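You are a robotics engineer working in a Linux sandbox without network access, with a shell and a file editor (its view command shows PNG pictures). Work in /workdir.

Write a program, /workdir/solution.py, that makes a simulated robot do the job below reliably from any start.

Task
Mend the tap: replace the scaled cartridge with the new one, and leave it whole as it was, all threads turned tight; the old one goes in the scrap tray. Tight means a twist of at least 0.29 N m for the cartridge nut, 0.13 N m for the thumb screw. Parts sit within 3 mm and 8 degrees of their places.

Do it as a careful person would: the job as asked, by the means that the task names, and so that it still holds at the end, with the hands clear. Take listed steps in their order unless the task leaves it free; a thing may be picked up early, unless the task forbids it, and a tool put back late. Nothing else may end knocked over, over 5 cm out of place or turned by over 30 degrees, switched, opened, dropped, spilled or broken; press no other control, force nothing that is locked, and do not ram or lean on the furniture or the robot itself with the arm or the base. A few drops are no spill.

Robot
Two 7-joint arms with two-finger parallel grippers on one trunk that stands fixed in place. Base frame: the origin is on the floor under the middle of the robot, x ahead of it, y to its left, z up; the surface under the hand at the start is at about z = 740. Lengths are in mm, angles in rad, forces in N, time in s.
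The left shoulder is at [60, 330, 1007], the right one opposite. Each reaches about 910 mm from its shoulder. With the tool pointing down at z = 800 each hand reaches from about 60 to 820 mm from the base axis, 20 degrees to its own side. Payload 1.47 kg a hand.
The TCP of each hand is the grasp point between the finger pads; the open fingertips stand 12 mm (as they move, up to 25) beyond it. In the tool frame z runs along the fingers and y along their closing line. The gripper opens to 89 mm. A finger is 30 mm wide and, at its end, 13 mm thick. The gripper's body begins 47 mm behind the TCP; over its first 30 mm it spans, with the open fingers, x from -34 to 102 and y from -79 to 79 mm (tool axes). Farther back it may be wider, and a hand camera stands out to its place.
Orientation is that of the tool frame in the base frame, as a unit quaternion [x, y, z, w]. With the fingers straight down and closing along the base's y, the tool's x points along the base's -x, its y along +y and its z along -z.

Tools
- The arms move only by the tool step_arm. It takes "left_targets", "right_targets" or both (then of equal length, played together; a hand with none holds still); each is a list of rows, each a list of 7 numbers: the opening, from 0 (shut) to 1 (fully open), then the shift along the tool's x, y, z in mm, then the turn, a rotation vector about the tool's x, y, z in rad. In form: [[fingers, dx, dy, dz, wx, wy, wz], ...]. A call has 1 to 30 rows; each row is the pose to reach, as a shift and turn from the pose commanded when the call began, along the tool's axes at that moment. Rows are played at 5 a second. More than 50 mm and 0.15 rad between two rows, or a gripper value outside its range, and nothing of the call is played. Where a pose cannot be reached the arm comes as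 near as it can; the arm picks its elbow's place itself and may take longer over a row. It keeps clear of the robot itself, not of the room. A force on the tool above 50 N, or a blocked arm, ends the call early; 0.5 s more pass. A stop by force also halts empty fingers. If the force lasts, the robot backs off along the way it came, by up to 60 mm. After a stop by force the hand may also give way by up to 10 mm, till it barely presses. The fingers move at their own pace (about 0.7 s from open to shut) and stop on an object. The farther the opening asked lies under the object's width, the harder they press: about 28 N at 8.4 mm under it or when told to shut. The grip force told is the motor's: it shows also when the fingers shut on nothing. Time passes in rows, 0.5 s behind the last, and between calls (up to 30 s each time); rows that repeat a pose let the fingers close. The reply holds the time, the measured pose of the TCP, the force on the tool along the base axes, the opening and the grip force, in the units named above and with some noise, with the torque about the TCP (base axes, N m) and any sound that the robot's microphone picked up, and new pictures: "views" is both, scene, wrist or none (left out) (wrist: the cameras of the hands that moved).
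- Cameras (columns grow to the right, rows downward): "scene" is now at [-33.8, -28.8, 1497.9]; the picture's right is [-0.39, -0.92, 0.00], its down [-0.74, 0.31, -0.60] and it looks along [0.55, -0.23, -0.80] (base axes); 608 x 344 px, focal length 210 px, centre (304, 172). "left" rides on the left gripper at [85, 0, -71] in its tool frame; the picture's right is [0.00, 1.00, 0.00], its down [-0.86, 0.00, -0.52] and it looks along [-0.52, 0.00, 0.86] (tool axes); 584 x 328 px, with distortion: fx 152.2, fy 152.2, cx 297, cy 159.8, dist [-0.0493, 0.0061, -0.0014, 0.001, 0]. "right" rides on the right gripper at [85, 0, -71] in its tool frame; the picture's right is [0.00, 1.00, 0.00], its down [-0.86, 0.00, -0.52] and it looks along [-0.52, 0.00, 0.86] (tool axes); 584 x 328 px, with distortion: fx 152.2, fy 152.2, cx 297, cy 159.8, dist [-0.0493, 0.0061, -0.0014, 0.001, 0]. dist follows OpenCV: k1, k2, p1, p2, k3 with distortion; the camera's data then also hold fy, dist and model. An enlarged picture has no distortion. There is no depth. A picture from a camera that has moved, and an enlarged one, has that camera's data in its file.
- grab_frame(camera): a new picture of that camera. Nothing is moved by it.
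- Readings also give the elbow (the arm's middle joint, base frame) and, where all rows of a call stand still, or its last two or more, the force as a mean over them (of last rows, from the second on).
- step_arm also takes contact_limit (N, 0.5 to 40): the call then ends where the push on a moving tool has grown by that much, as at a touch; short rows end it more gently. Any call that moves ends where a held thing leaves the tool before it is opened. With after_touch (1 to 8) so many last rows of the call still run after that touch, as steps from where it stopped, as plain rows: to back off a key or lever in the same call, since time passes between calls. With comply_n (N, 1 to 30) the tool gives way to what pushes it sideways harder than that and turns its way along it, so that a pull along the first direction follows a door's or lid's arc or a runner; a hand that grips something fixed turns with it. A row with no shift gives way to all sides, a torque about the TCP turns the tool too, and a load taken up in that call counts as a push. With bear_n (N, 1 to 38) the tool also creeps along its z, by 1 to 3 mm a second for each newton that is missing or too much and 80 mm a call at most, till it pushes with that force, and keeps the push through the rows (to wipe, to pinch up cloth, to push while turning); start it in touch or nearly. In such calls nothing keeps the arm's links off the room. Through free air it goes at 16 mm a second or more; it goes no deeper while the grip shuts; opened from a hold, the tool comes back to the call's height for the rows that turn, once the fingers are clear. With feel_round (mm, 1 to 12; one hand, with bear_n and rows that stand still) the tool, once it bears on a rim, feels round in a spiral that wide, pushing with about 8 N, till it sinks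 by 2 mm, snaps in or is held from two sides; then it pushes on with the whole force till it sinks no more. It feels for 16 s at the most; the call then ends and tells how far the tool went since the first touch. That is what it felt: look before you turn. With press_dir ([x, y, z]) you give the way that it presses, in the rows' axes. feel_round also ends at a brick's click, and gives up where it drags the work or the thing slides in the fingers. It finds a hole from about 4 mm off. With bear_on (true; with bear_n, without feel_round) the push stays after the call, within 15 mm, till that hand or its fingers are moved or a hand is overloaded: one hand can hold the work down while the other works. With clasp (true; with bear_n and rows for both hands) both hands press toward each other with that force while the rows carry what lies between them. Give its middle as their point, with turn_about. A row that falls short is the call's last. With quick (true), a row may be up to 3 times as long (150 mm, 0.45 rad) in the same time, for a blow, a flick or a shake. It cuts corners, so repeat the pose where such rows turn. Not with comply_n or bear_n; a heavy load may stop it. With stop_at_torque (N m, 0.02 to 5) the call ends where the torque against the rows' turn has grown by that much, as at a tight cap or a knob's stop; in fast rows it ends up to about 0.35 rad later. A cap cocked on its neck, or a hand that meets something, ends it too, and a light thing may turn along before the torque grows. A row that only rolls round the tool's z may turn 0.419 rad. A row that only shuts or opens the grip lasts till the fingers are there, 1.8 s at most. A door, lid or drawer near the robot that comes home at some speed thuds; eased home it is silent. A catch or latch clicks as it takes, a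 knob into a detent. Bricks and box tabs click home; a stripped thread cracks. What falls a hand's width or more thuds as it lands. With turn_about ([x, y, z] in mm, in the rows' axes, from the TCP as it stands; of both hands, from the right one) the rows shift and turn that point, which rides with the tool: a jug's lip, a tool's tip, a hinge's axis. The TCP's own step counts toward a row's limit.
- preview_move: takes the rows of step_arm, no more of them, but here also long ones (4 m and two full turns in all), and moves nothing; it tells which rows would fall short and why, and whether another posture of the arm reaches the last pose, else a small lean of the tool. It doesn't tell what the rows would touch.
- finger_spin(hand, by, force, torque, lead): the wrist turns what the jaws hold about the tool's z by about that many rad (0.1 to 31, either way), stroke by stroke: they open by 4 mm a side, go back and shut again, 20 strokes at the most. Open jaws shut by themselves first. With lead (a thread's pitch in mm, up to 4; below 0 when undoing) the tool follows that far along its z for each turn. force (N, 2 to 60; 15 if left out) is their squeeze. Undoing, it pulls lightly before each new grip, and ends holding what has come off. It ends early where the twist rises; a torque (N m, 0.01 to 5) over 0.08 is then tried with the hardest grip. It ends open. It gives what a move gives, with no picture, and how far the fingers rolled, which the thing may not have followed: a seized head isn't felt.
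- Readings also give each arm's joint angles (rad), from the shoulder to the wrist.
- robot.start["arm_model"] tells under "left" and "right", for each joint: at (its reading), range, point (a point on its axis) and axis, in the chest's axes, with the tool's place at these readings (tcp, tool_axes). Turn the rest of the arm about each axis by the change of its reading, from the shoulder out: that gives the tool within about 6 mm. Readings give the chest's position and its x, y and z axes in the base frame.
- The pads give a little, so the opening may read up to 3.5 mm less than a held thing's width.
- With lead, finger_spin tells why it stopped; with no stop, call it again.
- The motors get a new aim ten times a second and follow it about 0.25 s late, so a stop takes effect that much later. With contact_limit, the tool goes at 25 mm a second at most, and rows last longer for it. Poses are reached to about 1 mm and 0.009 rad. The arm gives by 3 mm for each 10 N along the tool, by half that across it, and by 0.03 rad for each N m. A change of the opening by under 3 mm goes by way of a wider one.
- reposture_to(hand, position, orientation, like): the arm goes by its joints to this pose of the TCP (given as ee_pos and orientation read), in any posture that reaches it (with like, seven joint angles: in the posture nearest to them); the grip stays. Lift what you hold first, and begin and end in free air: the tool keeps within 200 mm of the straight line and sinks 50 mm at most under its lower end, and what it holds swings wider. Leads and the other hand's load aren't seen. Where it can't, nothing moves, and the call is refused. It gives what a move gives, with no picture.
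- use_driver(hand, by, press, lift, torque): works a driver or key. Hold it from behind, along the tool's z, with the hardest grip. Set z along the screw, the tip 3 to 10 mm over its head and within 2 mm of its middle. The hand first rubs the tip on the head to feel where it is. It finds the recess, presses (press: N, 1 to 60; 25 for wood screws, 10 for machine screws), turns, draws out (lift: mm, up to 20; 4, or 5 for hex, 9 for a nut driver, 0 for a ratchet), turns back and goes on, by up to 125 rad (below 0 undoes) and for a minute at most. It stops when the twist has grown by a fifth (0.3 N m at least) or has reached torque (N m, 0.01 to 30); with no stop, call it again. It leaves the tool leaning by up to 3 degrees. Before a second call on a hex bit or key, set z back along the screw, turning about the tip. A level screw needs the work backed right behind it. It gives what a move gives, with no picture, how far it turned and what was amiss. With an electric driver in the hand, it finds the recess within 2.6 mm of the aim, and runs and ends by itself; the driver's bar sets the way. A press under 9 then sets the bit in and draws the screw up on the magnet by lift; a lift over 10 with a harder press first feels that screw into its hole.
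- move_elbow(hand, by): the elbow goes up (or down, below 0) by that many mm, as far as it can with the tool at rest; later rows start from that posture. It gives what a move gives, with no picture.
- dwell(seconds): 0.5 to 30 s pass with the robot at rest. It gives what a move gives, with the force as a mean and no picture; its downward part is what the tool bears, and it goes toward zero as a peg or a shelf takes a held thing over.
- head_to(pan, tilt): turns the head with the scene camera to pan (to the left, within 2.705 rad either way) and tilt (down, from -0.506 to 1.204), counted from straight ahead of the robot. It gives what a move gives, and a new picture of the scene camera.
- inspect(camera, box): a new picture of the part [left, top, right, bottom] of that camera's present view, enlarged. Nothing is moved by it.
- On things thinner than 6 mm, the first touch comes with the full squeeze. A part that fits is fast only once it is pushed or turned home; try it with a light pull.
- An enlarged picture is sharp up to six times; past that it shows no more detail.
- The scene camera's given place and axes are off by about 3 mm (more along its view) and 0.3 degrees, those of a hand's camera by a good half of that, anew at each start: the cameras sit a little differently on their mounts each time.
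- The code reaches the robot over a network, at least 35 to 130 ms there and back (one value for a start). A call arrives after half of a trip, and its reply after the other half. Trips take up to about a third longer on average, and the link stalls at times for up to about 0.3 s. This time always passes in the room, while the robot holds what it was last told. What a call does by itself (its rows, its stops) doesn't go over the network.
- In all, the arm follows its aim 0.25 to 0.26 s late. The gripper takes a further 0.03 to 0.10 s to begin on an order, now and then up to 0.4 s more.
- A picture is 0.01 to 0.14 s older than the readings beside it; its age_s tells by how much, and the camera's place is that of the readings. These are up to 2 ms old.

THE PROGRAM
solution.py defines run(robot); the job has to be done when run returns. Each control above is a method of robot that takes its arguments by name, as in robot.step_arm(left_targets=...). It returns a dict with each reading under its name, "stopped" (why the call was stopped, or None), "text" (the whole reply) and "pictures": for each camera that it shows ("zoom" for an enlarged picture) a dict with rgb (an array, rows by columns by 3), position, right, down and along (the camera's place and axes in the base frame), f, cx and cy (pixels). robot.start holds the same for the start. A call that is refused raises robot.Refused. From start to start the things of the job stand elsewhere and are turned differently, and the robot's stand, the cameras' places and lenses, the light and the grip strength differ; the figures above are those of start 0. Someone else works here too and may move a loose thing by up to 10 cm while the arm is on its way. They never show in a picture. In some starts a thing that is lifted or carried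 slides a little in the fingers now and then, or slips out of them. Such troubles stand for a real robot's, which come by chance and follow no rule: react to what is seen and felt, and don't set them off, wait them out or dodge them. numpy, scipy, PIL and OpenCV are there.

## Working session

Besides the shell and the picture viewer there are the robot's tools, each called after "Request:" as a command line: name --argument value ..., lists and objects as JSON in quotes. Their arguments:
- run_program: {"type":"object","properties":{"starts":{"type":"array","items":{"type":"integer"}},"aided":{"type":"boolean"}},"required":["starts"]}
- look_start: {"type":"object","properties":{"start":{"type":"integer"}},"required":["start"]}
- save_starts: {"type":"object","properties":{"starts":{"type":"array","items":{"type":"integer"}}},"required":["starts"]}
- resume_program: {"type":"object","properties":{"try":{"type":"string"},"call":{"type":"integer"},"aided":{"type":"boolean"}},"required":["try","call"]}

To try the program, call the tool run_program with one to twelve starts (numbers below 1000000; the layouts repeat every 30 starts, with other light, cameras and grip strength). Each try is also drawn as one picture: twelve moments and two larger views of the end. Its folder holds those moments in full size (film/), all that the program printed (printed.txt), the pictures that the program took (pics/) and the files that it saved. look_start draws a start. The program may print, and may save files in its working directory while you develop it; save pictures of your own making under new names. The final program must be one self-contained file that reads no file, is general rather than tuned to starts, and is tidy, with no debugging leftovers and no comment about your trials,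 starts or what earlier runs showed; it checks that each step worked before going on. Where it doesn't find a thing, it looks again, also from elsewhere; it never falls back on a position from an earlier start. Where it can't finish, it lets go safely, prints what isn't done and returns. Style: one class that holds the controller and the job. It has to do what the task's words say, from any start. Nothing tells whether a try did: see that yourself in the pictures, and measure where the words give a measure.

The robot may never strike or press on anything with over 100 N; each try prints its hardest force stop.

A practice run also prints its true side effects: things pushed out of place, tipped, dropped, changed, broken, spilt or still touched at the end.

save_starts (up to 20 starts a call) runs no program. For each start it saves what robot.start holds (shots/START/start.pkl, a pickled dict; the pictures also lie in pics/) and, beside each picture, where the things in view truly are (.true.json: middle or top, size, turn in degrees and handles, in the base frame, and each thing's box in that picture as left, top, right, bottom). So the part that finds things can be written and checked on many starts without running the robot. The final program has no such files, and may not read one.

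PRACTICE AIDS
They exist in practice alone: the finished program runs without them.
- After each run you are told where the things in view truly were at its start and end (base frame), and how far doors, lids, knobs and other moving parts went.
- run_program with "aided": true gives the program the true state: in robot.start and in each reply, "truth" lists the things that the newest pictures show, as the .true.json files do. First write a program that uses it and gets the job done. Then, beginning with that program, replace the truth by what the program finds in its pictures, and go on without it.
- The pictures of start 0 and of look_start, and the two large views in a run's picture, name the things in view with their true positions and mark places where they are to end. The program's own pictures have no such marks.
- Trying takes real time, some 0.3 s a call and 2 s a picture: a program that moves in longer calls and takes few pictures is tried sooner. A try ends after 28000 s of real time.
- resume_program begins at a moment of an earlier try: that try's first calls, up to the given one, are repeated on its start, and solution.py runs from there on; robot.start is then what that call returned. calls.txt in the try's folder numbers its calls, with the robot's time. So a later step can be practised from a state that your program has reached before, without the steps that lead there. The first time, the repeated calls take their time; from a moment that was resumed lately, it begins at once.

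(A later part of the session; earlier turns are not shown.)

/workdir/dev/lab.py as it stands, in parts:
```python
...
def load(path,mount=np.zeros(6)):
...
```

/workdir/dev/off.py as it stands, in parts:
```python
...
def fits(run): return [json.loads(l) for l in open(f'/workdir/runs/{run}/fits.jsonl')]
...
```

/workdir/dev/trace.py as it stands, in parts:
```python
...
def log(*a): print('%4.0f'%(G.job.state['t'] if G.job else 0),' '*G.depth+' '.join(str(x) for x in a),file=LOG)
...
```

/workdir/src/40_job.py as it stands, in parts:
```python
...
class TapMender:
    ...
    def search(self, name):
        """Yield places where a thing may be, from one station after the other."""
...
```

```bash
cd /workdir && cat src/30_vision.py; cat dev/trace.py dev/drop.py dev/ed.py
```

```text
# ---------------------------------------------------------------- seeing

MAT_COLOUR = np.array([0.8, 1.0, 0.83])


def lens_of(picture):
    return SimpleNamespace(focal=float(picture["f"]), centre=np.array([picture["cx"], picture["cy"]], float),
                           dist=picture.get("dist"), size=np.array(picture["rgb"].shape[1::-1]))


def camera_axes(picture):
    return np.array([picture["right"], picture["down"], picture["along"]], float).T


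def hsv_of(rgb):
    return cv2.split(cv2.cvtColor(cv2.GaussianBlur(rgb.astype(np.float32) / 255, (0, 0), 1.0), cv2.COLOR_RGB2HSV))


def balance_of(picture):
    """The gains of red, green and blue that take a camera's colour cast off the green mat."""
    hue, saturation, value = hsv_of(picture["rgb"])
    mat = picture["rgb"][(hue > 75) & (hue < 195) & (saturation > 0.12) & (saturation < 0.65) & (value > 0.15)]
    return MAT_COLOUR / np.median(mat / mat[:, 1:2], axis=0) if len(mat) > 3000 else np.ones(3)


def make_view(picture, tool, opening, mount, balance):
    view = lens_of(picture)
    view.picture, view.tool, view.opening, view.balance, view.maps = picture, tool, opening, balance, {}
    view.tone = cv2.GaussianBlur(np.sqrt(picture["rgb"].astype(np.float32) / 255 + 0.01), (0, 0), 0.8)
    remount(view, mount)
    return view


def remount(view, mount):
    """Set the view's camera by its mount: its place on the tool, and the turn by which its given axes are off."""
    view.camera = place(view.tool, mount[:3]), turn(view.tool[1] @ mount[3:]) @ camera_axes(view.picture)


def project(view, points):
    inner = local(view.camera, points)
    flat = inner[..., :2] / np.maximum(inner[..., 2:], 1.0)
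    if view.dist is not None:
        k1, k2, p1, p2 = view.dist[:4]
        x, y = np.clip(flat[..., 0], -3, 3), np.clip(flat[..., 1], -3, 3)
        square = x * x + y * y
        radial = 1 + k1 * square + k2 * square ** 2
        flat = np.stack([x * radial + 2 * p1 * x * y + p2 * (square + 2 * x * x),
                         y * radial + 2 * p2 * x * y + p1 * (square + 2 * y * y)], -1)
    return flat * view.focal + view.centre


def pixel_size(view, point):
    return float(max(local(view.camera, point)[2], 20.0) / view.focal)


def inside(view, pixels, margin=2):
    return np.all((pixels >= margin) & (pixels < view.size - 1 - margin), axis=-1)


def lookup(image, pixels):
    grid = pixels.reshape(len(pixels), -1, 2).astype(np.float32)
    found = cv2.remap(image, grid, None, cv2.INTER_LINEAR, borderMode=cv2.BORDER_REPLICATE)
    return found.reshape(pixels.shape[:-1] + image.shape[2:])


def hidden(points, eye, drums, blocks, shrink=0.35):
    """Which points a solid hides from the eye."""
    result, points = np.zeros(len(points), bool), np.ascontiguousarray(points.T)
    rays = eye[:, None] - points
    rays[np.abs(rays) < 1e-9] = 1e-9
    a, b, c = ((one[:2] * other[:2]).sum(0) for one, other in ((rays, rays), (rays, points), (points, points)))
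    for radius, low, high in drums:
        root = b * b - a * (c - (radius - shrink) ** 2)
        span = np.sqrt(np.maximum(root, 0))
        one, other = (low + shrink - points[2]) / rays[2], (high - shrink - points[2]) / rays[2]
        first = np.maximum((-b - span) / a, np.minimum(one, other))
        last = np.minimum((-b + span) / a, np.maximum(one, other))
        result |= (root > 0) & (np.maximum(first, 0) < np.minimum(last, 1))
    if len(blocks):
        low, high = np.transpose(blocks, (1, 2, 0))[..., None]
        one, other = (low + shrink - points[:, None]) / rays[:, None], (high - shrink - points[:, None]) / rays[:, None]
        first, last = np.minimum(one, other).max(0), np.maximum(one, other).min(0)
        result |= np.any(np.maximum(first, 0) < np.minimum(last, 1), axis=0)
    return result


def unhidden(points, eye, things):
    """Which points none of the things, (shape, pose) pairs, hides from the eye."""
    seen, rays = np.ones(len(points), bool), points - eye
    for solid, pose in things:
        toward = place(pose, solid.middle) - eye
        shares = np.clip(rays @ toward / np.sum(rays * rays, axis=1), 0, 1)
        near = seen & (np.linalg.norm(rays * shares[:, None] - toward, axis=1) < solid.size)
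        if near.any():
            seen[near] = ~hidden(local(pose, points[near]), local(pose, eye), solid.drums, solid.blocks)
    return seen


def in_sight(view, points, things=()):
    """Which points are in the picture and behind neither the gripper nor any of the things."""
    eye, gripper = view.camera[0], finger_blocks(view.opening) + [((-34, -45, -200), (45, 45, -47))]
    return (inside(view, project(view, points)) & (local(view.camera, points)[:, 2] > 10) & unhidden(points, eye, things)
            & ~hidden(local(view.tool, points), local(view.tool, eye), (), gripper, -0.8))


def contour(view, solid, pose, others=()):
    """The edge points of a thing that the view shows, in the thing's axes, with their normals in the picture."""
    points, tangents = [solid.points], [solid.tangents]
    eye = local(pose, view.camera[0])
    for radius, low, high in solid.drums:
        if high - low >= 5 and np.hypot(*eye[:2]) > radius:
            heights = np.arange(low + solid.spacing / 2, high, solid.spacing)
            for side in (-1, 1):
                foot = level(bearing(eye) + side * np.arccos(radius / np.hypot(*eye[:2]))) * radius
                points.append(foot + heights[:, None] * UP)
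                tangents.append(np.tile(UP, (len(heights), 1)))
    points, tangents = np.concatenate(points), np.concatenate(tangents)
    along = project(view, place(pose, points + tangents * 0.5)) - project(view, place(pose, points))
    length = np.linalg.norm(along, axis=1)
    seen = in_sight(view, place(pose, points), [(solid, pose), *others])
    seen &= length > 0.12 / pixel_size(view, pose[0])
    return points[seen], along[seen][:, ::-1] * [-1, 1] / length[seen, None]


def nearest_edges(view, pixels, normals, reach):
    """Search along each normal; gives the offset of the likeliest edge in pixels and its strength (0 to 1)."""
    steps = np.arange(-np.ceil(reach) - 1.5, np.ceil(reach) + 1.6, 0.5)
    line = pixels[:, None] + normals[:, None] * steps[:, None]
    aside = normals[:, None, ::-1] * [1.2, -1.2]
    profile = (lookup(view.tone, line) + lookup(view.tone, line + aside) + lookup(view.tone, line - aside)) / 3
    slope = np.linalg.norm(profile[:, 2:] - profile[:, :-2], axis=2)
    before, middle, after, steps = slope[:, :-2], slope[:, 1:-1], slope[:, 2:], steps[2:-2]
    strength = np.where((middle >= before) & (middle > after), middle ** 2 / (middle ** 2 + 0.025 ** 2), 0)
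    best = np.argmax(strength * np.exp(-0.5 * (steps / (0.6 * reach)) ** 2), axis=1)
    chosen = np.arange(len(best)), best
    curve = np.minimum(before[chosen] - 2 * middle[chosen] + after[chosen], -1e-6)
    return steps[best] + np.clip(0.25 * (before[chosen] - after[chosen]) / curve, -0.25, 0.25), strength[chosen]


def colour_map(view, colour):
    """How well each pixel fits a colour, from 0 to 1."""
    if colour not in view.maps:
        hue, saturation, value = hsv_of(np.minimum(view.picture["rgb"] * view.balance, 255 * view.balance.min()))

        def band(x, *corners):
            return np.interp(x, corners, [0, 1, 1, 0]).astype(np.float32)

        green = band(hue, 70, 90, 170, 185) * band(saturation, 0.07, 0.12, 0.38, 0.48) * band(value, 0.06, 0.12, 2, 3)
        pale = band(saturation, -1, 0, 0.25, 0.4) * (1 - green)
        glare = band(view.picture["rgb"][..., 1], 240, 252, 256, 257)
        wood = band(hue, 15, 25, 70, 85) * band(saturation, 0.03, 0.1, 0.6, 0.7) * band(value, 0.35, 0.5, 2, 3)
        view.maps.update(
            green=green, metal=pale, pale=pale * band(value, 0.12, 0.25, 2, 3),
            blue=band(hue, 200, 212, 240, 255) * band(saturation, 0.32, 0.52, 2, 3),
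            brass=band(hue, 12, 24, 65, 85) * band(saturation, 0.15, 0.27, 2, 3),
            wood=np.maximum(wood, glare * pale),
            red=band((hue + 180) % 360, 160, 170, 190, 198) * band(saturation, 0.45, 0.6, 2, 3),
            dark=band(value, -1, 0, 0.2, 0.34) * (1 - 0.7 * green))
    return view.maps[colour]


def edge_maps(view, spread):
    """For eight directions of the normal: how clear an edge lies within spread pixels."""
    if spread not in view.maps:
        tone = cv2.GaussianBlur(view.tone, (0, 0), 0.3 + 0.25 * spread)
        dx, dy = cv2.Sobel(tone, -1, 1, 0, scale=0.125), cv2.Sobel(tone, -1, 0, 1, scale=0.125)
        xx, xy, yy = (dx * dx).sum(2), (dx * dy).sum(2), (dy * dy).sum(2)
        clear = (xx + yy) / (xx + yy + (0.022 / (1 + 0.15 * spread)) ** 2)
        disc = cv2.getStructuringElement(cv2.MORPH_ELLIPSE, (spread // 2 * 2 + 1,) * 2)
        maps = []
        for a in np.arange(8) * PI / 8:
            share = (xx * np.cos(a) ** 2 + xy * np.sin(2 * a) + yy * np.sin(a) ** 2) / (xx + yy + 1e-9)
            maps.append(cv2.dilate((clear * share ** 4).astype(np.float32), disc))
        view.maps[spread] = np.array(maps) - 0.5 * np.mean(maps, 0)
    return view.maps[spread]


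def telling_skin(view, solid, pose, others):
    """Which points of a thing's surface show their own colour; bright metal may mirror the mat instead."""
    points, normals = place(pose, solid.skin), solid.normals @ pose[1].T
    rays = points - view.camera[0]
    mirrored = rays - 2 * normals * np.sum(rays * normals, axis=1, keepdims=True)
    telling = (solid.colours != "metal") | (mirrored[:, 2] > 0.1 * np.linalg.norm(rays, axis=1))
    return np.flatnonzero(telling & in_sight(view, points, [(solid, pose), *others]))


def likeness(view, solid, pose, shifts, spread, others=(), most=160):
    """How well the picture shows the thing at each shift of the pose: (by its edges, by its colours)."""
    def sum_at(images, layers, points):
        inner = local(view.camera, points).T.astype(np.float32)[:, None] + inner_shifts[:, :, None]
        scale = np.float32(view.focal) / np.maximum(inner[2], 1)
        x, y = (np.floor(inner[i] * scale + np.float32(view.centre[i] + 0.5)).astype(np.int32) for i in (0, 1))
        width, height = view.size
        seen = (x > 1) & (x < width - 2) & (y > 1) & (y < height - 2)
        return (images.take(((layers * height + y) * width + x) * seen) * seen).sum(1)

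    inner_shifts = (shifts @ view.camera[1]).T.astype(np.float32)
    points, normals = contour(view, solid, pose, others)
    some = slice(None, None, len(points) // most + 1)
    directions = np.rint(np.arctan2(normals[some, 1], normals[some, 0]) / (PI / 8)).astype(int) % 8
    by_edges = sum_at(edge_maps(view, spread), directions, place(pose, points[some])) / max(len(directions), 12)
    seen = telling_skin(view, solid, pose, others)
    seen = seen[::len(seen) // (most // 2) + 1]
    if len(seen) < 4:
        return by_edges, np.full(len(shifts), 0.5)
    by_colours = sum(sum_at(colour_map(view, colour), 0, place(pose, solid.skin[seen[solid.colours[seen] == colour]]))
                     for colour in set(solid.colours[seen])) / max(len(seen), 12)
    if len(solid.surround):
        around = place(pose, solid.surround)
        around = around[unhidden(around, view.camera[0], [(solid, pose), *others])]
        by_colours *= np.minimum(1.3 * sum_at(colour_map(view, "green"), 0, around) / max(len(around), 12), 1) ** 2
    return by_edges, by_colours


def colour_share(view, solid, pose, others):
    """How much of a thing shows in its colours."""
    return likeness(view, solid, pose, np.zeros((1, 3)), 1, others)[1][0]


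def sweep(views, solid, poses, shifts, others=(), count=3):
    """The likeliest few of the poses, each tried at all shifts."""
    step = np.sort(np.linalg.norm(shifts - shifts[0], axis=1))[1] if len(shifts) > 1 else 1.0
    spreads = [int(np.clip(step / pixel_size(view, poses[0][0]), 1, 9)) for view in views]
    ranked = []
    for pose in poses:
        by_edges, by_colours = np.sum([likeness(view, solid, pose, shifts, spread, others)
                                       for view, spread in zip(views, spreads)], axis=0)
        score = by_edges + 0.35 * by_colours
        for _ in range(count):
            best = np.argmax(score)
            ranked.append((score[best], (pose[0] + shifts[best], pose[1])))
            score[np.linalg.norm(shifts - shifts[best], axis=1) < 3.1 * step] = -1
    return [pose for _, pose in sorted(ranked, key=lambda entry: -entry[0])[:count]]


def level_grid(xs, ys, z=0.0):
    return np.stack(np.meshgrid(xs, ys, [z]), -1)[:, :, 0].astype(float)


def level_shifts(reach, step):
    line = np.arange(-(reach // step), reach // step + 1) * step
    shifts = level_grid(line, line).reshape(-1, 3)
    return shifts[np.linalg.norm(shifts, axis=1) <= reach + 1e-6]


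def space_shifts(reach, step):
    shifts = (np.arange(-reach, reach + 1, step)[:, None, None] * UP + level_shifts(reach, step)).reshape(-1, 3)
    return shifts[np.linalg.norm(shifts, axis=1) <= reach + step / 2]


def edge_equations(view, solid, pose, reach, others=()):
    """For each edge point: where it is, how its pixel follows a shift of it, how far off it is, and its weight."""
    points, normals = contour(view, solid, pose, others)
    if not len(points):
        return np.zeros((0, 3)), np.zeros((0, 3)), np.zeros(0), np.zeros(0)
    points = place(pose, points)
    pixels = project(view, points)
    reach = max(reach / pixel_size(view, pose[0]), 1.5)
    offsets, strength = nearest_edges(view, pixels, normals, reach)
    slopes = np.stack([np.sum((project(view, points + 0.1 * axis) - pixels) * normals, 1) * 10 for axis in np.eye(3)], 1)
    return points, slopes, offsets, strength / (1 + (offsets / (0.35 * reach)) ** 2) ** 2


def refine(views, solid, pose, freedom, others=(), axes=np.eye(3), reaches=(3, 2, 2, 1.2, 1.2, 0.8, 0.8)):
    """Draw a pose onto the edges. freedom: how far it may well shift along, and turn about, each of the axes.

    Gives the pose and a score from 0 to 1: the share of its edges that is there, less what its colours lack.
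    """
    pivot, gone = solid.points.mean(0), np.zeros(6)
    stiffness = np.diag(1 / np.maximum(np.array(freedom, float), 1e-4) ** 2)
    for reach in reaches:
        centre = place(pose, pivot)
        normal, pull = stiffness.copy(), -stiffness @ gone
        for view in views:
            points, slopes, offsets, weights = edge_equations(view, solid, pose, reach, others)
            rows = np.hstack([slopes @ axes, np.cross(points - centre, slopes) @ axes])
            normal += 0.25 * (rows.T * weights) @ rows
            pull += 0.25 * (rows.T * weights) @ offsets
        step = np.linalg.solve(normal, pull)
        gone += step
        turned = turn(axes @ step[3:]) @ pose[1]
        pose = centre + axes @ step[:3] - turned @ pivot, turned
    scores = []
    for view in views:
        weights = edge_equations(view, solid, pose, max(1.6, 3 * pixel_size(view, pose[0])), others)[3]
        by_colours = colour_share(view, solid, pose, others)
        expected = max(len(weights), 0.6 * len(contour(view, solid, pose)[0]), 40)
        scores.append(solid.dullness * weights.sum() / expected * min(1.0, 0.4 + 0.8 * by_colours))
    return pose, float(np.mean(scores))


def spot(views, solid, poses, shifts, freedom, others=(), axes=np.eye(3), count=3):
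    """The best fit, with its score, among the poses and their shifts."""
    reach = max(3.0, 3 * pixel_size(views[0], poses[0][0]))
    reaches = reach * np.array([1, 0.7, 0.7, 0.4, 0.4, 0.27, 0.27])
    return max((refine(views, solid, pose, freedom, others, axes, reaches)
                for pose in sweep(views, solid, poses, shifts, others, count)), key=lambda fit: fit[1])


def spot_standing(view, solid, poses, shifts, others=(), count=3):
    """The best fit of a large thing on the table: a coarse sweep, then a fine one about each of its likeliest poses."""
    return max((spot([view], solid, [(origin, turn_z(angle) @ axes) for angle in np.arange(-2, 3) * 0.04],
                     level_shifts(12, 2), (10, 10, 0, 0, 0, 0.2), others, count=2)
                for origin, axes in sweep([view], solid, poses, shifts, others, count)), key=lambda fit: fit[1])


def spot_any_way(views, name, centre, others):
    """The best fit of a part that has its middle near a point, however it is turned; this takes two views."""
    def about(centre, turns):
        return [(centre - axes @ solid.middle, axes) for axes in turns]

    def polish(pose, first_turn=np.eye(3)):
        turns = [pose[1] @ first_turn @ turn(nudge) for nudge in space_shifts(1, 1) * 5 / solid.size]
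        pose = spot(views, solid, about(place(pose, solid.middle), turns), space_shifts(4.5, 1.5),
                    (5, 5, 5, 0.3, 0.3, 0.3), others, count=2)[0]
        return refine(views, solid, pose, (3, 3, 3, 0.2, 0.2, 0.2), others)

    def merit(fit):
        """The score, with a bonus where the marks on the part's top show as they should and a loss where not."""
        weights = np.concatenate([edge_equations(view, TOP_MARKS[name], fit[0], 1.6, [(solid, fit[0]), *others])[3]
                                  for view in views])
        return fit[1] + 0.5 * np.sum(weights - 0.33) / max(len(weights), 20)

    solid = SHAPES[name]
    poses = about(centre, [axes for _, axes in ways_to_rest(name, centre)])
    best = max(map(polish, sweep(views, solid, poses, space_shifts(15, 3), others, count=6)), key=lambda fit: fit[1])
    return max(best, polish(best[0], FACING), key=merit) if name in TOP_MARKS else best


def turn_to_key(views, pose, others):
    """Spin a cartridge's pose to its square stem and then to its key; the score tells how clear the key is."""
    others = [(SHAPES["new"], spun(pose, PI + bearing(local(pose, views[-1].camera[0])))), *others]
    poses = [spun(pose, angle) for angle in np.arange(0, PI / 2, 0.08)]
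    stem = spot(views[::-1], STEM_SHAPE, poses, np.zeros((1, 3)), (0.4, 0.4, 0.2, 0, 0, 0.1), others, count=4)[0]
    fits = []
    for quarter in range(4):
        turned = spun((pose[0], stem[1]), quarter * PI / 2)
        score = max(refine([view], KEY_SHAPE, turned, (0.5, 0.5, 0.5, 0, 0, 0), others, reaches=(1.5, 1))[1]
                    for view in views)
        fits.append((turned, score))
    return max(fits, key=lambda fit: fit[1])


def seen_from_above(view, image, grid):
    """An image of the view laid onto a level grid of points; zero where the view doesn't show them."""
    seen = in_sight(view, grid.reshape(-1, 3)).reshape(grid.shape[:2] + (1,) * (image.ndim - 2))
    return lookup(image, project(view, grid)) * seen


def changes(view, earlier, grid):
    """How much a view differs from an earlier one from the same place, from 0 to 1, on a level grid."""
    now, then = (seen_from_above(each, each.tone, grid) for each in (view, earlier))
    both = (now[..., 0] > 0) & (then[..., 0] > 0)
    gain = np.median(then[both] / now[both], axis=0)
    return np.clip(np.linalg.norm(now * gain - then, axis=2) * both / 0.15 - 0.35, 0, 1).astype(np.float32)


def peaks(weights, grid, size, count):
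    """The points of the grid about which the weights gather in patches of about that radius."""
    cells = size / apart(grid[0, 0], grid[0, 1])
    heap = cv2.GaussianBlur(weights, (0, 0), 0.5 * cells) - 0.8 * cv2.GaussianBlur(weights, (0, 0), 1.5 * cells)
    found = []
    while len(found) < count and heap.max() > 0.06:
        row, column = np.unravel_index(np.argmax(heap), heap.shape)
        found.append(grid[row, column])
        cv2.circle(heap, (int(column), int(row)), int(1.2 * cells) + 4, 0, -1)
    return found




# ======================= development tracing =======================
import json, time, traceback, functools
np.set_printoptions(precision=1, suppress=True, linewidth=200)
TRUE = {'screw':'thumb screw','lever':'tap lever','dome':'cover dome','nut':'cartridge nut','new':'new cartridge','old':'scaled cartridge','tray':'scrap tray','board':'tap kit board'}
LOG = open('log.txt','w',buffering=1); G = SimpleNamespace(job=None,depth=0,n=0,truth={},view=None,fresh={},hook=None,limit=2500)
def log(*a): print('%4.0f'%(G.job.state['t'] if G.job else 0),' '*G.depth+' '.join(str(x) for x in a),file=LOG)
def note(rep):
    for t in rep.get('truth') or []: G.truth[t['name']]=t; G.fresh[t['name']]=G.n
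def fmt(x):
    if isinstance(x,tuple) and len(x)==2 and isinstance(x[1],np.ndarray) and x[1].shape==(3,3):
        return '(%s ln%.2f x%.2f z%.2f)'%(np.asarray(x[0]),lean(x),bearing(x[1][:,0]),bearing(x[1][:,2]))
    if isinstance(x,(float,np.floating)): return '%.2f'%x
    if isinstance(x,(list,tuple)): return '['+' '.join(fmt(y) for y in x)+']'
    if isinstance(x,SimpleNamespace): return 'v%d'%getattr(x,'n',-1)
    return str(x)
def versus(name,pose):
    t=G.truth.get(TRUE.get(name))
    if not t or pose is None: return ''
    c=place(pose,{'lever':[34,0,8.5],'new':[1.5,0,33],'old':[1.5,0,33],'screw':[0,0,12.5],'dome':[0,0,18],'nut':[0,0,11],'tray':[0,0,15],'board':[0,0,14.5]}[name])
    return 'ERR%s tilt %d/%d dyaw %d age %d'%(c-t['centre'],np.degrees(lean(pose)),t['tilt'],np.degrees(wrap(bearing(pose[1][:,0])-np.radians(t['yaw']-90))),G.n-G.fresh[TRUE[name]])
_spot=spot
def spot(views,solid,poses,shifts,*a,**k):
    t0=time.process_time(); r=_spot(views,solid,poses,shifts,*a,**k); name=next((n for n,s in SHAPES.items() if s is solid),'stem')
    if not getattr(G,'inner',0) and not getattr(G,'quiet',0): log('spot',name,fmt(views),len(poses),fmt(r),versus(name,r[0]) if name in TRUE else '','%.1fs'%(time.process_time()-t0))
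    FITS.write(json.dumps(dict(name=name,views=[getattr(v,'n',-1) for v in views],p=np.asarray(r[0][0]).tolist(),R=r[0][1].tolist(),score=r[1]))+'\n')
    return r
FITS=open('fits.jsonl','w',buffering=1)
_any=spot_any_way
def spot_any_way(views,name,*a):
    t0=time.process_time(); G.inner=1; r=_any(views,name,*a); G.inner=0; log('any',name,fmt(views),fmt(r),versus(name,r[0]),'%.1fs'%(time.process_time()-t0)); return r
_key=turn_to_key
def turn_to_key(*a):
    r=_key(*a); log('key',fmt(r),versus('new',r[0])); return r
def traced(name):
    f=getattr(TapMender,name)
    @functools.wraps(f)
    def g(self,*a,**k):
        log('>',name,self.hand[0],*[fmt(x) for x in a if name!='is_bare']); G.depth+=1
        if name=='calibrate': G.quiet=1
        try: r=f(self,*a,**k)
        except Exception as e:
            G.depth-=1; G.quiet=0; log('!',name,repr(e)[:200]); raise
        G.depth-=1; extra=''
        if name=='calibrate': G.quiet=0; extra=fmt(self.poses['body'])+str(self.mounts[self.hand]*[1,1,1,1e3,1e3,1e3])+versus('screw',self.poses['screw'])
        if name=='in_hand': extra=fmt(self.grasp)+versus(self.held,chain(self.tool(),self.grasp))
        if name=='locate': extra=versus(a[0],r)
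        if name=='examine': extra=versus(a[0],r[0])
        if r is not None or extra: log('<',name,fmt(r),extra)
        return r
    setattr(TapMender,name,g)
for _n in 'survey calibrate prepare set_aside unwind put_in_socket put_in_tray scrap_old put_on locate examine make_room nudge socket_in_place watch_tap in_hand pick_up lift let_go set_down park lower_into find_socket park_screw unscrew pull_tight twist_now screw_home insert sits make_safe is_bare find_tray'.split():
    if hasattr(TapMender,_n): traced(_n)
_call=TapMender.call
def call(self,control,**k):
    G.job=self
    if self.state['t']>G.limit: raise SystemError('too long')
    r=_call(self,control,**k); note(r); h=self.hand; rows=k.get(h+'_targets')
    ex={a:b for a,b in r.items() if a not in('stopped','text','t','pictures','truth') and not a.startswith(('left_','right_','chest','head')) and 'allow a turn' not in a}
    s=self.stance(); G.prev=getattr(G,'want',None)
    if control!='dwell': log('.',control if not rows else len(rows),h[0],s[:3],'t%.2f y%.2f'%(np.hypot(*s[3:5]),s[5]),np.array(self.reading('joint angles')),'F',self.reading('ft_force'),'Mz',self.reading('moment')[2],'w',self.reading('width'),self.reading('grasp_force'),
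        {a:b for a,b in k.items() if a not in (h+'_targets','views')} or '',(r['stopped'] or '')[:100],str(ex)[:300] if ex else '')
    if G.hook: G.hook(self)
    return r
TapMender.call=call
_picture=TapMender.picture
def picture(self,*a):
    robot=self.robot
    class Spy:
        def inspect(s,**k): r=robot.inspect(**k); G.n+=1; note(r); s.truth=r.get('truth'); return r
    self.robot=spy=Spy()
    try: v=_picture(self,*a)
    finally: self.robot=robot
    v.n=G.n; d={x:(b.tolist() if hasattr(b,'tolist') else b) for x,b in v.picture.items() if x!='rgb'}
    d.update(balance=v.balance.tolist(),hand=self.hand,truth=spy.truth,tcp=v.tool[0].tolist(),quat=self.reading('orientation'),width=v.opening,mount=self.mounts[self.hand].tolist(),
             poses={n:[np.asarray(p[0]).tolist(),p[1].tolist()] for n,p in self.poses.items()},held=self.held,grasp=self.held and [self.grasp[0].tolist(),self.grasp[1].tolist()])
    cv2.imwrite('v%03d.png'%G.n,v.picture['rgb'][:,:,::-1]); json.dump(d,open('v%03d.json'%G.n,'w')); return v
TapMender.picture=picture
def run(robot):
    note(robot.start); t0=time.process_time()
    try:
        job=TapMender(robot); G.job=job
        globals().get('experiment',TapMender.work)(job)
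    except Exception: log(traceback.format_exc()); print(traceback.format_exc()[-400:])
    print('t %.0f cpu %.0f pics %d'%(job.state['t'],time.process_time()-t0,G.n))


G.limit = 2100; G.rng = np.random.default_rng(); G.dropped = {}; G.chance = 0.035
_play = TapMender.play
def play(self, stances, **guards):
    if self.held and not guards and len(stances) > 4 and G.dropped.get(self.held, 0) < 1 and self.state['t'] < 1500:
        hit = np.flatnonzero(G.rng.random(min(len(stances), 27)) < G.chance)
        if len(hit):
            k = hit[0]; G.dropped[self.held] = G.dropped.get(self.held, 0) + 1; name = self.held
            batch = (list(stances) + stances[-1:] * 3)[:k + 2]; rows = self.rows(batch)
            for row in rows[k:]: row[0] = (PARTS[name].width + 8) / FULL_OPENING
            self.call("step_arm", **{f"{self.hand}_targets": rows}, views="none"); self.follow(batch[-1], True)
            self.call("dwell", seconds=1.5)
            note(self.robot.grab_frame(camera='scene')); t = G.truth[TRUE[name]]
            log('DROP', name, 'from', place(self.tool(), self.grasp[0]), 'to', t['centre'], 'tilt', t['tilt'], 'tap', self.poses['body'][0])
            self.lose_part()
    return _play(self, stances, **guards)
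TapMender.play = play
def sub(path, a, b, n=1):
    path={'h':'src/10_head.py','s':'src/20_shapes.py','v':'src/30_vision.py','j':'src/40_job.py','t':'dev/trace.py'}.get(path,path)
    s=open('/workdir/'+path).read(); assert s.count(a)==n,(path,a,s.count(a))
    open('/workdir/'+path,'w').write(s.replace(a,b))
def cut(path,a,b,new=''):
    path={'h':'src/10_head.py','s':'src/20_shapes.py','v':'src/30_vision.py','j':'src/40_job.py','t':'dev/trace.py'}.get(path,path)
    s=open('/workdir/'+path).read(); assert s.count(a)==1,(a,s.count(a)); i=s.index(a); j=s.index(b,i+1)
    open('/workdir/'+path,'w').write(s[:i]+new+s[j:])
```

```bash
cd /workdir && cat dev/lg.sh dev/sum.py dev/tw.py dev/tapmove.py; d=$(ls -d runs/029/* | head -1); echo $d; awk '/> unscrew/{p=1} p{print} /> lift/{if(p){p=0}}' $d/log.txt | cut -c1-170 | head -70
```

```text
#!/bin/bash
# lg.sh run from to [grep -v pattern]
awk -v a=$2 -v b=$3 '$1>=a && $1<=b' /workdir/runs/$1/log.txt | sed -e 's/the force on the tool changed by as much as was asked.*/TOUCH/' -e "s/{'contact_limit': \([0-9.]*\)}/cl\1/" -e 's/stopped in row \([0-9]*\) ([a-z]* hand):/r\1/' -e 's/ tilt / t/' -e 's/ age 0//' -e 's/  */ /g' -e 's/\[ /[/g' -e "s/left hand out of reach, approached as far as the arm can/OOR/" | grep -v "${4:-^$}" | cut -c1-${W:-190}
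import sys,re,glob,numpy as np
for f in sorted(glob.glob(f'/workdir/runs/{sys.argv[1]}_start*/log.txt')):
    L=open(f).read().split('\n'); q=[np.array(m[1].split(),float) for l in L for m in [re.search(r' y\S+ \[([^\]]*)\] F',l)] if m]
    q=np.array(q); errs=[l for l in L if re.match(r'\s*\d+ ! ',l) or 'DROP' in l]
    print(f.split('/')[-2],'max q2 %.1f q3 %.1f'%(np.abs(q[:,1]).max(),np.abs(q[:,2]).max()),'unwind',sum('> unwind' in l for l in L),'oor',sum('out of reach' in l and 'move_elbow' not in l for l in L),'picks',sum('> pick_up' in l for l in L),'feel',sum('feel_round' in l for l in L),'lower',sum('> lower_into' in l for l in L), open(f.replace('log.txt','printed.txt')).read().strip().split('\n')[-2][:60])
    for e in errs: print('    ',re.sub(r'\s+',' ',e).replace('RuntimeError','')[:150])
import sys,re,glob
for f in sorted(glob.glob(f'/workdir/runs/{sys.argv[1]}_start*/log.txt')):
    on=False
    for l in open(f):
        if '> pull_tight' in l: on=True; name=l.split()[4]; out=[]; ys=None
        elif '< pull_tight' in l or '! pull_tight' in l: on=False; print(f.split('/')[-2],name,' '.join(out),l.split()[-1])
        elif on:
            m=re.search(r'\. 1 .*Mz (\S+) w \S+ (\S+)',l)
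            if m and float(m[2])>10: out.append(m[1])
            if '< twist_now' in l: out.append('('+l.split()[-1]+')')
import json,glob,sys
for d in sorted(glob.glob(f'/workdir/runs/{sys.argv[1]}_start*')):
    out=[];last=None
    for f in sorted(glob.glob(d+'/v[0-9]*.json')):
        for t in json.load(open(f)).get('truth') or []:
            if t['name']=='mixer tap':
                s=(t['centre'][0],t['centre'][1],t['yaw'])
                if s!=last: out.append(f[-8:-5]+str(s))
                last=s
    print(d[-12:],*out)
ls: cannot access 'runs/029/*': No such file or directory
awk: fatal: cannot open file `/log.txt' for reading: No such file or directory
```

```bash
cd /workdir && d=$(ls -d runs/029_start* | head -1); echo $d; awk '/> unscrew/{p=1} p{print} /> lift/{if(p){p=0}}' $d/log.txt | sed -e 's/  */ /g' -e 's/\[[^]]*\] F/F/' | cut -c1-200 | head -70
```

```text
runs/029_start1001
 108 > unscrew l screw 0.08
 113 . 16 l [497.5 -0. 925.8] t0.00 y0.09 F [-0.6, 0.0, -0.6] Mz 0.01 w 34.3 0.0 
 114 . 4 l [497.2 0.3 909.8] t0.00 y0.09 F [0.6, -0.4, -0.6] Mz 0.0 w 34.3 0.1 {'contact_limit': 5} 
 116 . 4 l [496.8 -0.2 909.8] t0.01 y-0.91 F [0.1, 0.5, -0.1] Mz 0.03 w 34.3 0.0 
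 117 . 1 l [497.6 -0.3 910. ] t0.01 y-0.90 F [0.7, -1.0, -0.4] Mz 0.02 w 21.9 28.1 
 120 . 16 l [496.9 -0.5 910.4] t0.01 y4.65 F [1.4, -3.0, -2.8] Mz -0.04 w 21.9 28.4 
 122 . 3 l [496.9 -0.4 910.4] t0.01 y4.65 F [2.0, -5.1, -7.8] Mz -0.01 w 21.9 27.4 
 123 . 1 l [496.9 -0.4 910.4] t0.01 y4.65 F [-0.2, -2.6, 0.0] Mz 0.03 w 21.9 28.0 
 124 . 1 l [497.3 0.4 910.4] t0.00 y4.64 F [0.7, -0.5, 0.8] Mz 0.0 w 32.4 0.0 
 127 . 14 l [496.8 0.9 910.1] t0.00 y-0.53 F [0.2, 0.3, 0.5] Mz 0.02 w 32.4 0.0 
 128 . 1 l [497.4 0.1 910.4] t0.01 y-0.53 F [0.5, -2.4, 0.2] Mz -0.03 w 22.1 27.8 
 132 . 15 l [497.1 -0.6 911.2] t0.00 y4.66 F [-0.1, -0.5, -5.4] Mz 0.02 w 22.1 27.7 
 133 . 1 l [497.1 -0.6 911.2] t0.00 y4.66 F [-1.1, 1.0, -0.7] Mz 0.03 w 22.1 28.1 
 134 . 1 l [497.2 -0.7 911.4] t0.00 y4.66 F [-0.2, -0.6, 0.5] Mz 0.02 w 31.5 0.2 
 137 . 14 l [497.7 0.9 911.9] t0.00 y-0.53 F [-0.9, 0.5, 0.8] Mz -0.05 w 31.5 0.1 
 138 . 1 l [497.5 -0.1 911.5] t0.00 y-0.53 F [-0.4, -2.4, 0.3] Mz -0.02 w 22.1 27.9 
 142 . 15 l [497.1 -0.5 912.2] t0.00 y4.66 F [0.1, -3.0, -4.8] Mz -0.05 w 22.1 27.7 
 143 . 1 l [497.1 -0.4 912.2] t0.00 y4.66 F [-3.5, -1.0, 1.0] Mz 0.02 w 22.1 28.0 
 144 . 1 l [497.9 0.8 911.3] t0.00 y4.65 F [-0.1, 0.2, -0.4] Mz -0.03 w 32.7 0.1 
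 147 . 14 l [497.4 0.7 911.8] t0.00 y-0.52 F [0.4, 0.5, 0.7] Mz 0.01 w 32.7 0.0 
 149 . 1 l [497.1 0.3 911.7] t0.00 y-0.52 F [-0.7, -2.4, 0.5] Mz -0.01 w 21.6 28.0 
 152 . 15 l [497.1 0.3 912.4] t0.00 y4.66 F [-3.0, -1.2, -4.2] Mz 0.04 w 21.6 27.7 
 153 . 1 l [497.1 0.3 912.4] t0.01 y4.66 F [-3.6, 0.3, -0.1] Mz 0.02 w 21.6 28.0 
 154 . 1 l [497.9 0.3 912.3] t0.00 y4.66 F [0.3, 0.0, -0.5] Mz 0.0 w 32.0 0.0 
 158 . 14 l [497.6 1.6 911.9] t0.00 y-0.53 F [-0.2, -0.3, 0.2] Mz -0.02 w 32.0 0.0 
 159 . 1 l [496.8 0.4 912.1] t0.00 y-0.53 F [-1.2, -2.0, -0.5] Mz -0.01 w 21.8 27.9 
 162 . 15 l [497.6 0.7 915.8] t0.00 y4.66 F [0.2, 0.7, 0.6] Mz 0.02 w 21.8 27.8 
 164 . 3 l [497.6 0.6 918.7] t0.01 y4.66 F [-0.3, -0.7, -0.2] Mz 0.0 w 21.8 27.9 
 164 > lift l
 235 > unscrew l nut 0.26
 237 . 4 l [497.3 0.4 887.4] t0.00 y0.09 F [-0.3, 0.4, 0.2] Mz -0.02 w 56.7 0.1 
 239 . 6 l [496.6 0.4 859.2] t0.00 y0.09 F [-0.5, -0.5, 0.0] Mz -0.03 w 56.7 0.1 {'contact_limit': 5} 
 240 . 3 l [496.9 0.2 859.1] t0.00 y-0.50 F [0.0, 0.4, -0.6] Mz 0.0 w 56.7 0.1 
 242 . 1 l [496.8 0.2 859.4] t0.00 y-0.50 F [-0.1, -0.1, -0.1] Mz -0.13 w 45.0 28.1 
 246 . 16 l [497.1 0.3 861. ] t0.00 y5.05 F [-0.8, 1.7, -5.4] Mz -0.04 w 45.0 28.0 
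 246 . 1 l [497.1 0.3 861. ] t0.00 y5.05 F [-2.2, 1.4, -0.6] Mz -0.01 w 45.0 27.0 
 248 . 1 l [497.6 -0.3 860.5] t0.00 y5.05 F [-0.4, -0.4, 0.7] Mz -0.01 w 55.7 0.0 
 251 . 14 l [497.3 0.3 861.3] t0.00 y-0.25 F [-0.4, 0.5, -0.3] Mz 0.01 w 55.7 0.1 
 252 . 1 l [497.1 0.1 861.4] t0.00 y-0.25 F [-0.3, -1.0, 0.0] Mz -0.03 w 45.2 27.8 
 256 . 15 l [496.9 0.2 862.5] t0.00 y5.06 F [1.7, -0.9, -2.9] Mz 0.05 w 45.2 27.8 
 257 . 1 l [496.9 0.2 862.5] t0.00 y5.06 F [-0.9, -0.7, 0.0] Mz 0.05 w 45.2 28.1 
 258 . 1 l [497. 0.2 861.5] t0.00 y5.06 F [0.1, -0.2, 0.8] Mz -0.01 w 55.5 0.0 
 262 . 14 l [497.3 0. 862.2] t0.00 y-0.26 F [0.1, 0.6, -0.7] Mz 0.0 w 55.5 0.1 
 263 . 1 l [497.4 0.1 862.4] t0.01 y-0.26 F [-0.1, 0.5, -0.2] Mz -0.01 w 45.1 27.7 
 267 . 15 l [497. 0.1 863.6] t0.00 y5.07 F [0.4, -0.9, -2.9] Mz 0.06 w 45.1 27.7 
 268 . 3 l [497. 0.1 863.6] t0.00 y5.07 F [3.3, -2.1, -8.6] Mz 0.04 w 45.1 27.4 
 269 . 1 l [497. 0.1 863.6] t0.00 y5.07 F [-1.5, -0.1, 0.9] Mz 0.06 w 45.1 27.9 
 270 . 1 l [496.8 -0.6 864.1] t0.00 y5.07 F [-0.4, 0.2, 0.0] Mz -0.02 w 54.8 0.0 
 274 . 14 l [496.9 0. 863.5] t0.00 y-0.26 F [-0.1, -0.8, -0.4] Mz -0.03 w 54.8 0.1 
 275 . 1 l [497. 0.1 863.4] t0.01 y-0.26 F [-1.5, 1.8, 0.4] Mz -0.03 w 45.2 27.6 
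 279 . 15 l [496.6 -0.2 866.9] t0.00 y5.06 F [1.7, 1.1, -1.3] Mz 0.0 w 45.2 27.9 
 280 . 3 l [496.6 -0.8 869.7] t0.00 y5.06 F [-0.1, -0.3, -1.1] Mz -0.01 w 45.2 28.2 
 280 > lift l
```

```bash
cd /workdir && cat > dev/t40.py <<'EOF'
import sys,re,glob,json,numpy as np
B=np.array([(x, y, 18.3) for x in (-31.4, 60.7) for y in (-56.0, 56.0)])
for run in sys.argv[1:]:
  for d in sorted(glob.glob(f'/workdir/runs/{run}_start*')):
    L=open(d+'/log.txt').read().split('\n'); fits=[json.loads(l) for l in open(d+'/fits.jsonl')]; out=[]
    for i,l in enumerate(L):
        if '> watch_tap' in l:
            for m in L[i:i+40]:
                k=re.search(r'spot body \[v(\d+)\]',m)
                if k: break
            else: continue
            n=int(k[1]); f=max((f for f in fits if f['name']=='body' and f['views']==[n]),key=lambda f:f['score'])
            v=json.load(open(d+'/v%03d.json'%n)); p,R=map(np.array,v['poses']['body'])
            out.append('%s%.1f(%.2f)'%(v['hand'][0],np.abs(B@np.array(f['R']).T+f['p']-B@R.T-p).max(),f['score']))
    print(d[-11:],*out)
EOF
python3 dev/t40.py 030 031; python3 dev/tapmove.py 031 | cut -c1-200
```

```text
030_start61 l0.2(0.61) l0.7(0.58) l0.4(0.66) r0.4(0.66) l1.1(0.63) l1.0(0.58) l2.2(0.52)
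030_start62 l0.3(0.65) l0.3(0.64) l0.2(0.66) r1.0(0.66) l0.3(0.68) l0.7(0.66) l0.7(0.65) l0.9(0.64) l0.7(0.66)
030_start63 l0.2(0.65) l0.2(0.65) l0.1(0.67) l0.8(0.65)
030_start64 l0.6(0.66) l0.4(0.68) l0.4(0.69) l0.2(0.70) l0.3(0.69) l0.1(0.68) l0.3(0.69) l0.4(0.69) l1.0(0.71) l0.4(0.69)
030_start65 l0.4(0.69) l0.4(0.67) l0.3(0.72) l0.1(0.69)
030_start66 l1.5(0.63) l2.8(0.64) l2.9(0.64) l2.7(0.67) l2.8(0.67) l3.0(0.64) l2.8(0.65) l2.7(0.62) l2.7(0.64)
030_start67 l0.6(0.69) l0.8(0.71) l0.5(0.72) r0.8(0.70) r0.7(0.71) l0.3(0.72) l0.8(0.73) r0.9(0.72) r0.5(0.71) r0.8(0.71) r0.8(0.71) r1.0(0.72) r0.9(0.72) r0.7(0.71) r0.9(0.72)
030_start68 l0.6(0.69) l0.3(0.70) l0.3(0.71) r0.3(0.58) l0.4(0.70)
030_start69 l0.3(0.65) l0.4(0.67) l0.4(0.66) r9.9(0.68) l0.5(0.75) l0.5(0.71)
030_start70 l0.2(0.65) l0.2(0.66) l0.5(0.67) l0.4(0.68) r0.7(0.69) l0.2(0.67) l0.2(0.66) l0.4(0.66) r0.3(0.70) l0.2(0.66)
030_start71 l0.3(0.70) l0.2(0.69) r0.6(0.67) r0.7(0.67) r0.7(0.69) r0.6(0.68) r1.1(0.67) r1.0(0.68) r0.7(0.67) r0.7(0.69)
030_start72 l1.1(0.67) l0.6(0.71) l1.1(0.65) l1.0(0.71)
031_start73 l0.4(0.67) l0.3(0.69) l12.5(0.76) l0.4(0.78) l0.6(0.80)
031_start74 l0.0(0.66) r0.8(0.70) l0.4(0.67)
031_start75 l0.5(0.61) l0.3(0.64) r1.1(0.63) r0.8(0.63) r0.8(0.66) r1.0(0.65) r1.0(0.66) r1.0(0.65) r0.9(0.65) r0.9(0.66)
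031_start76 l0.5(0.66) l0.5(0.64) l0.9(0.67) l0.6(0.67) l0.9(0.68)
031_start77 l0.2(0.66) l0.4(0.68) l2.9(0.68) l3.2(0.68) l0.4(0.71) r13.8(0.64)
031_start78 l0.5(0.72) l0.4(0.76) r0.4(0.72) l0.4(0.75) l0.5(0.75)
031_start79 l0.4(0.65) l3.3(0.64) l0.5(0.63) l0.3(0.61) l0.4(0.64) l0.4(0.63) l0.5(0.63) l0.3(0.63) l0.4(0.61) l0.5(0.64)
031_start80 l0.5(0.70) l0.7(0.66) l0.7(0.72) l0.3(0.72) r0.8(0.71) l0.6(0.73) l0.6(0.70) l0.7(0.69) l0.7(0.71) l0.6(0.69) l0.9(0.70) l0.7(0.70) l0.8(0.70) l0.8(0.70) l0.7(0.70)
031_start81 l0.5(0.69) l0.6(0.71) l0.4(0.72)
031_start82 l0.2(0.67) l0.3(0.69) r0.5(0.69) l0.2(0.69) l0.5(0.68)
031_start83 l0.3(0.67) r0.7(0.66) r0.6(0.66) r0.4(0.67) r0.2(0.67) r0.5(0.68) r0.5(0.66) r0.4(0.66) r0.4(0.67)
031_start84 l0.4(0.64) l0.4(0.67) l16.0(0.73)
/031_start73 002(562.0, -100.0, -90.0) 047(559.0, -104.0, -80.0) 093(560.0, -104.0, -80.0)
/031_start74 001(562.0, 0.0, -90.0)
/031_start75 001(462.0, 50.0, -90.0)
/031_start76 001(512.0, -50.0, -90.0)
/031_start77 001(512.0, 50.0, -90.0) 044(512.0, 51.0, -88.0) 073(509.0, 47.0, -78.0)
/031_start78 001(412.0, -50.0, -90.0)
/031_start79 001(512.0, 100.0, -90.0) 026(511.0, 100.0, -87.0)
/031_start80 001(412.0, -50.0, -90.0)
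/031_start81 001(462.0, 0.0, -90.0)
/031_start82 001(512.0, -100.0, -90.0)
/031_start83 001(512.0, -100.0, -90.0)
/031_start84 001(462.0, 50.0, -90.0) 047(459.0, 43.0, -78.0)
```

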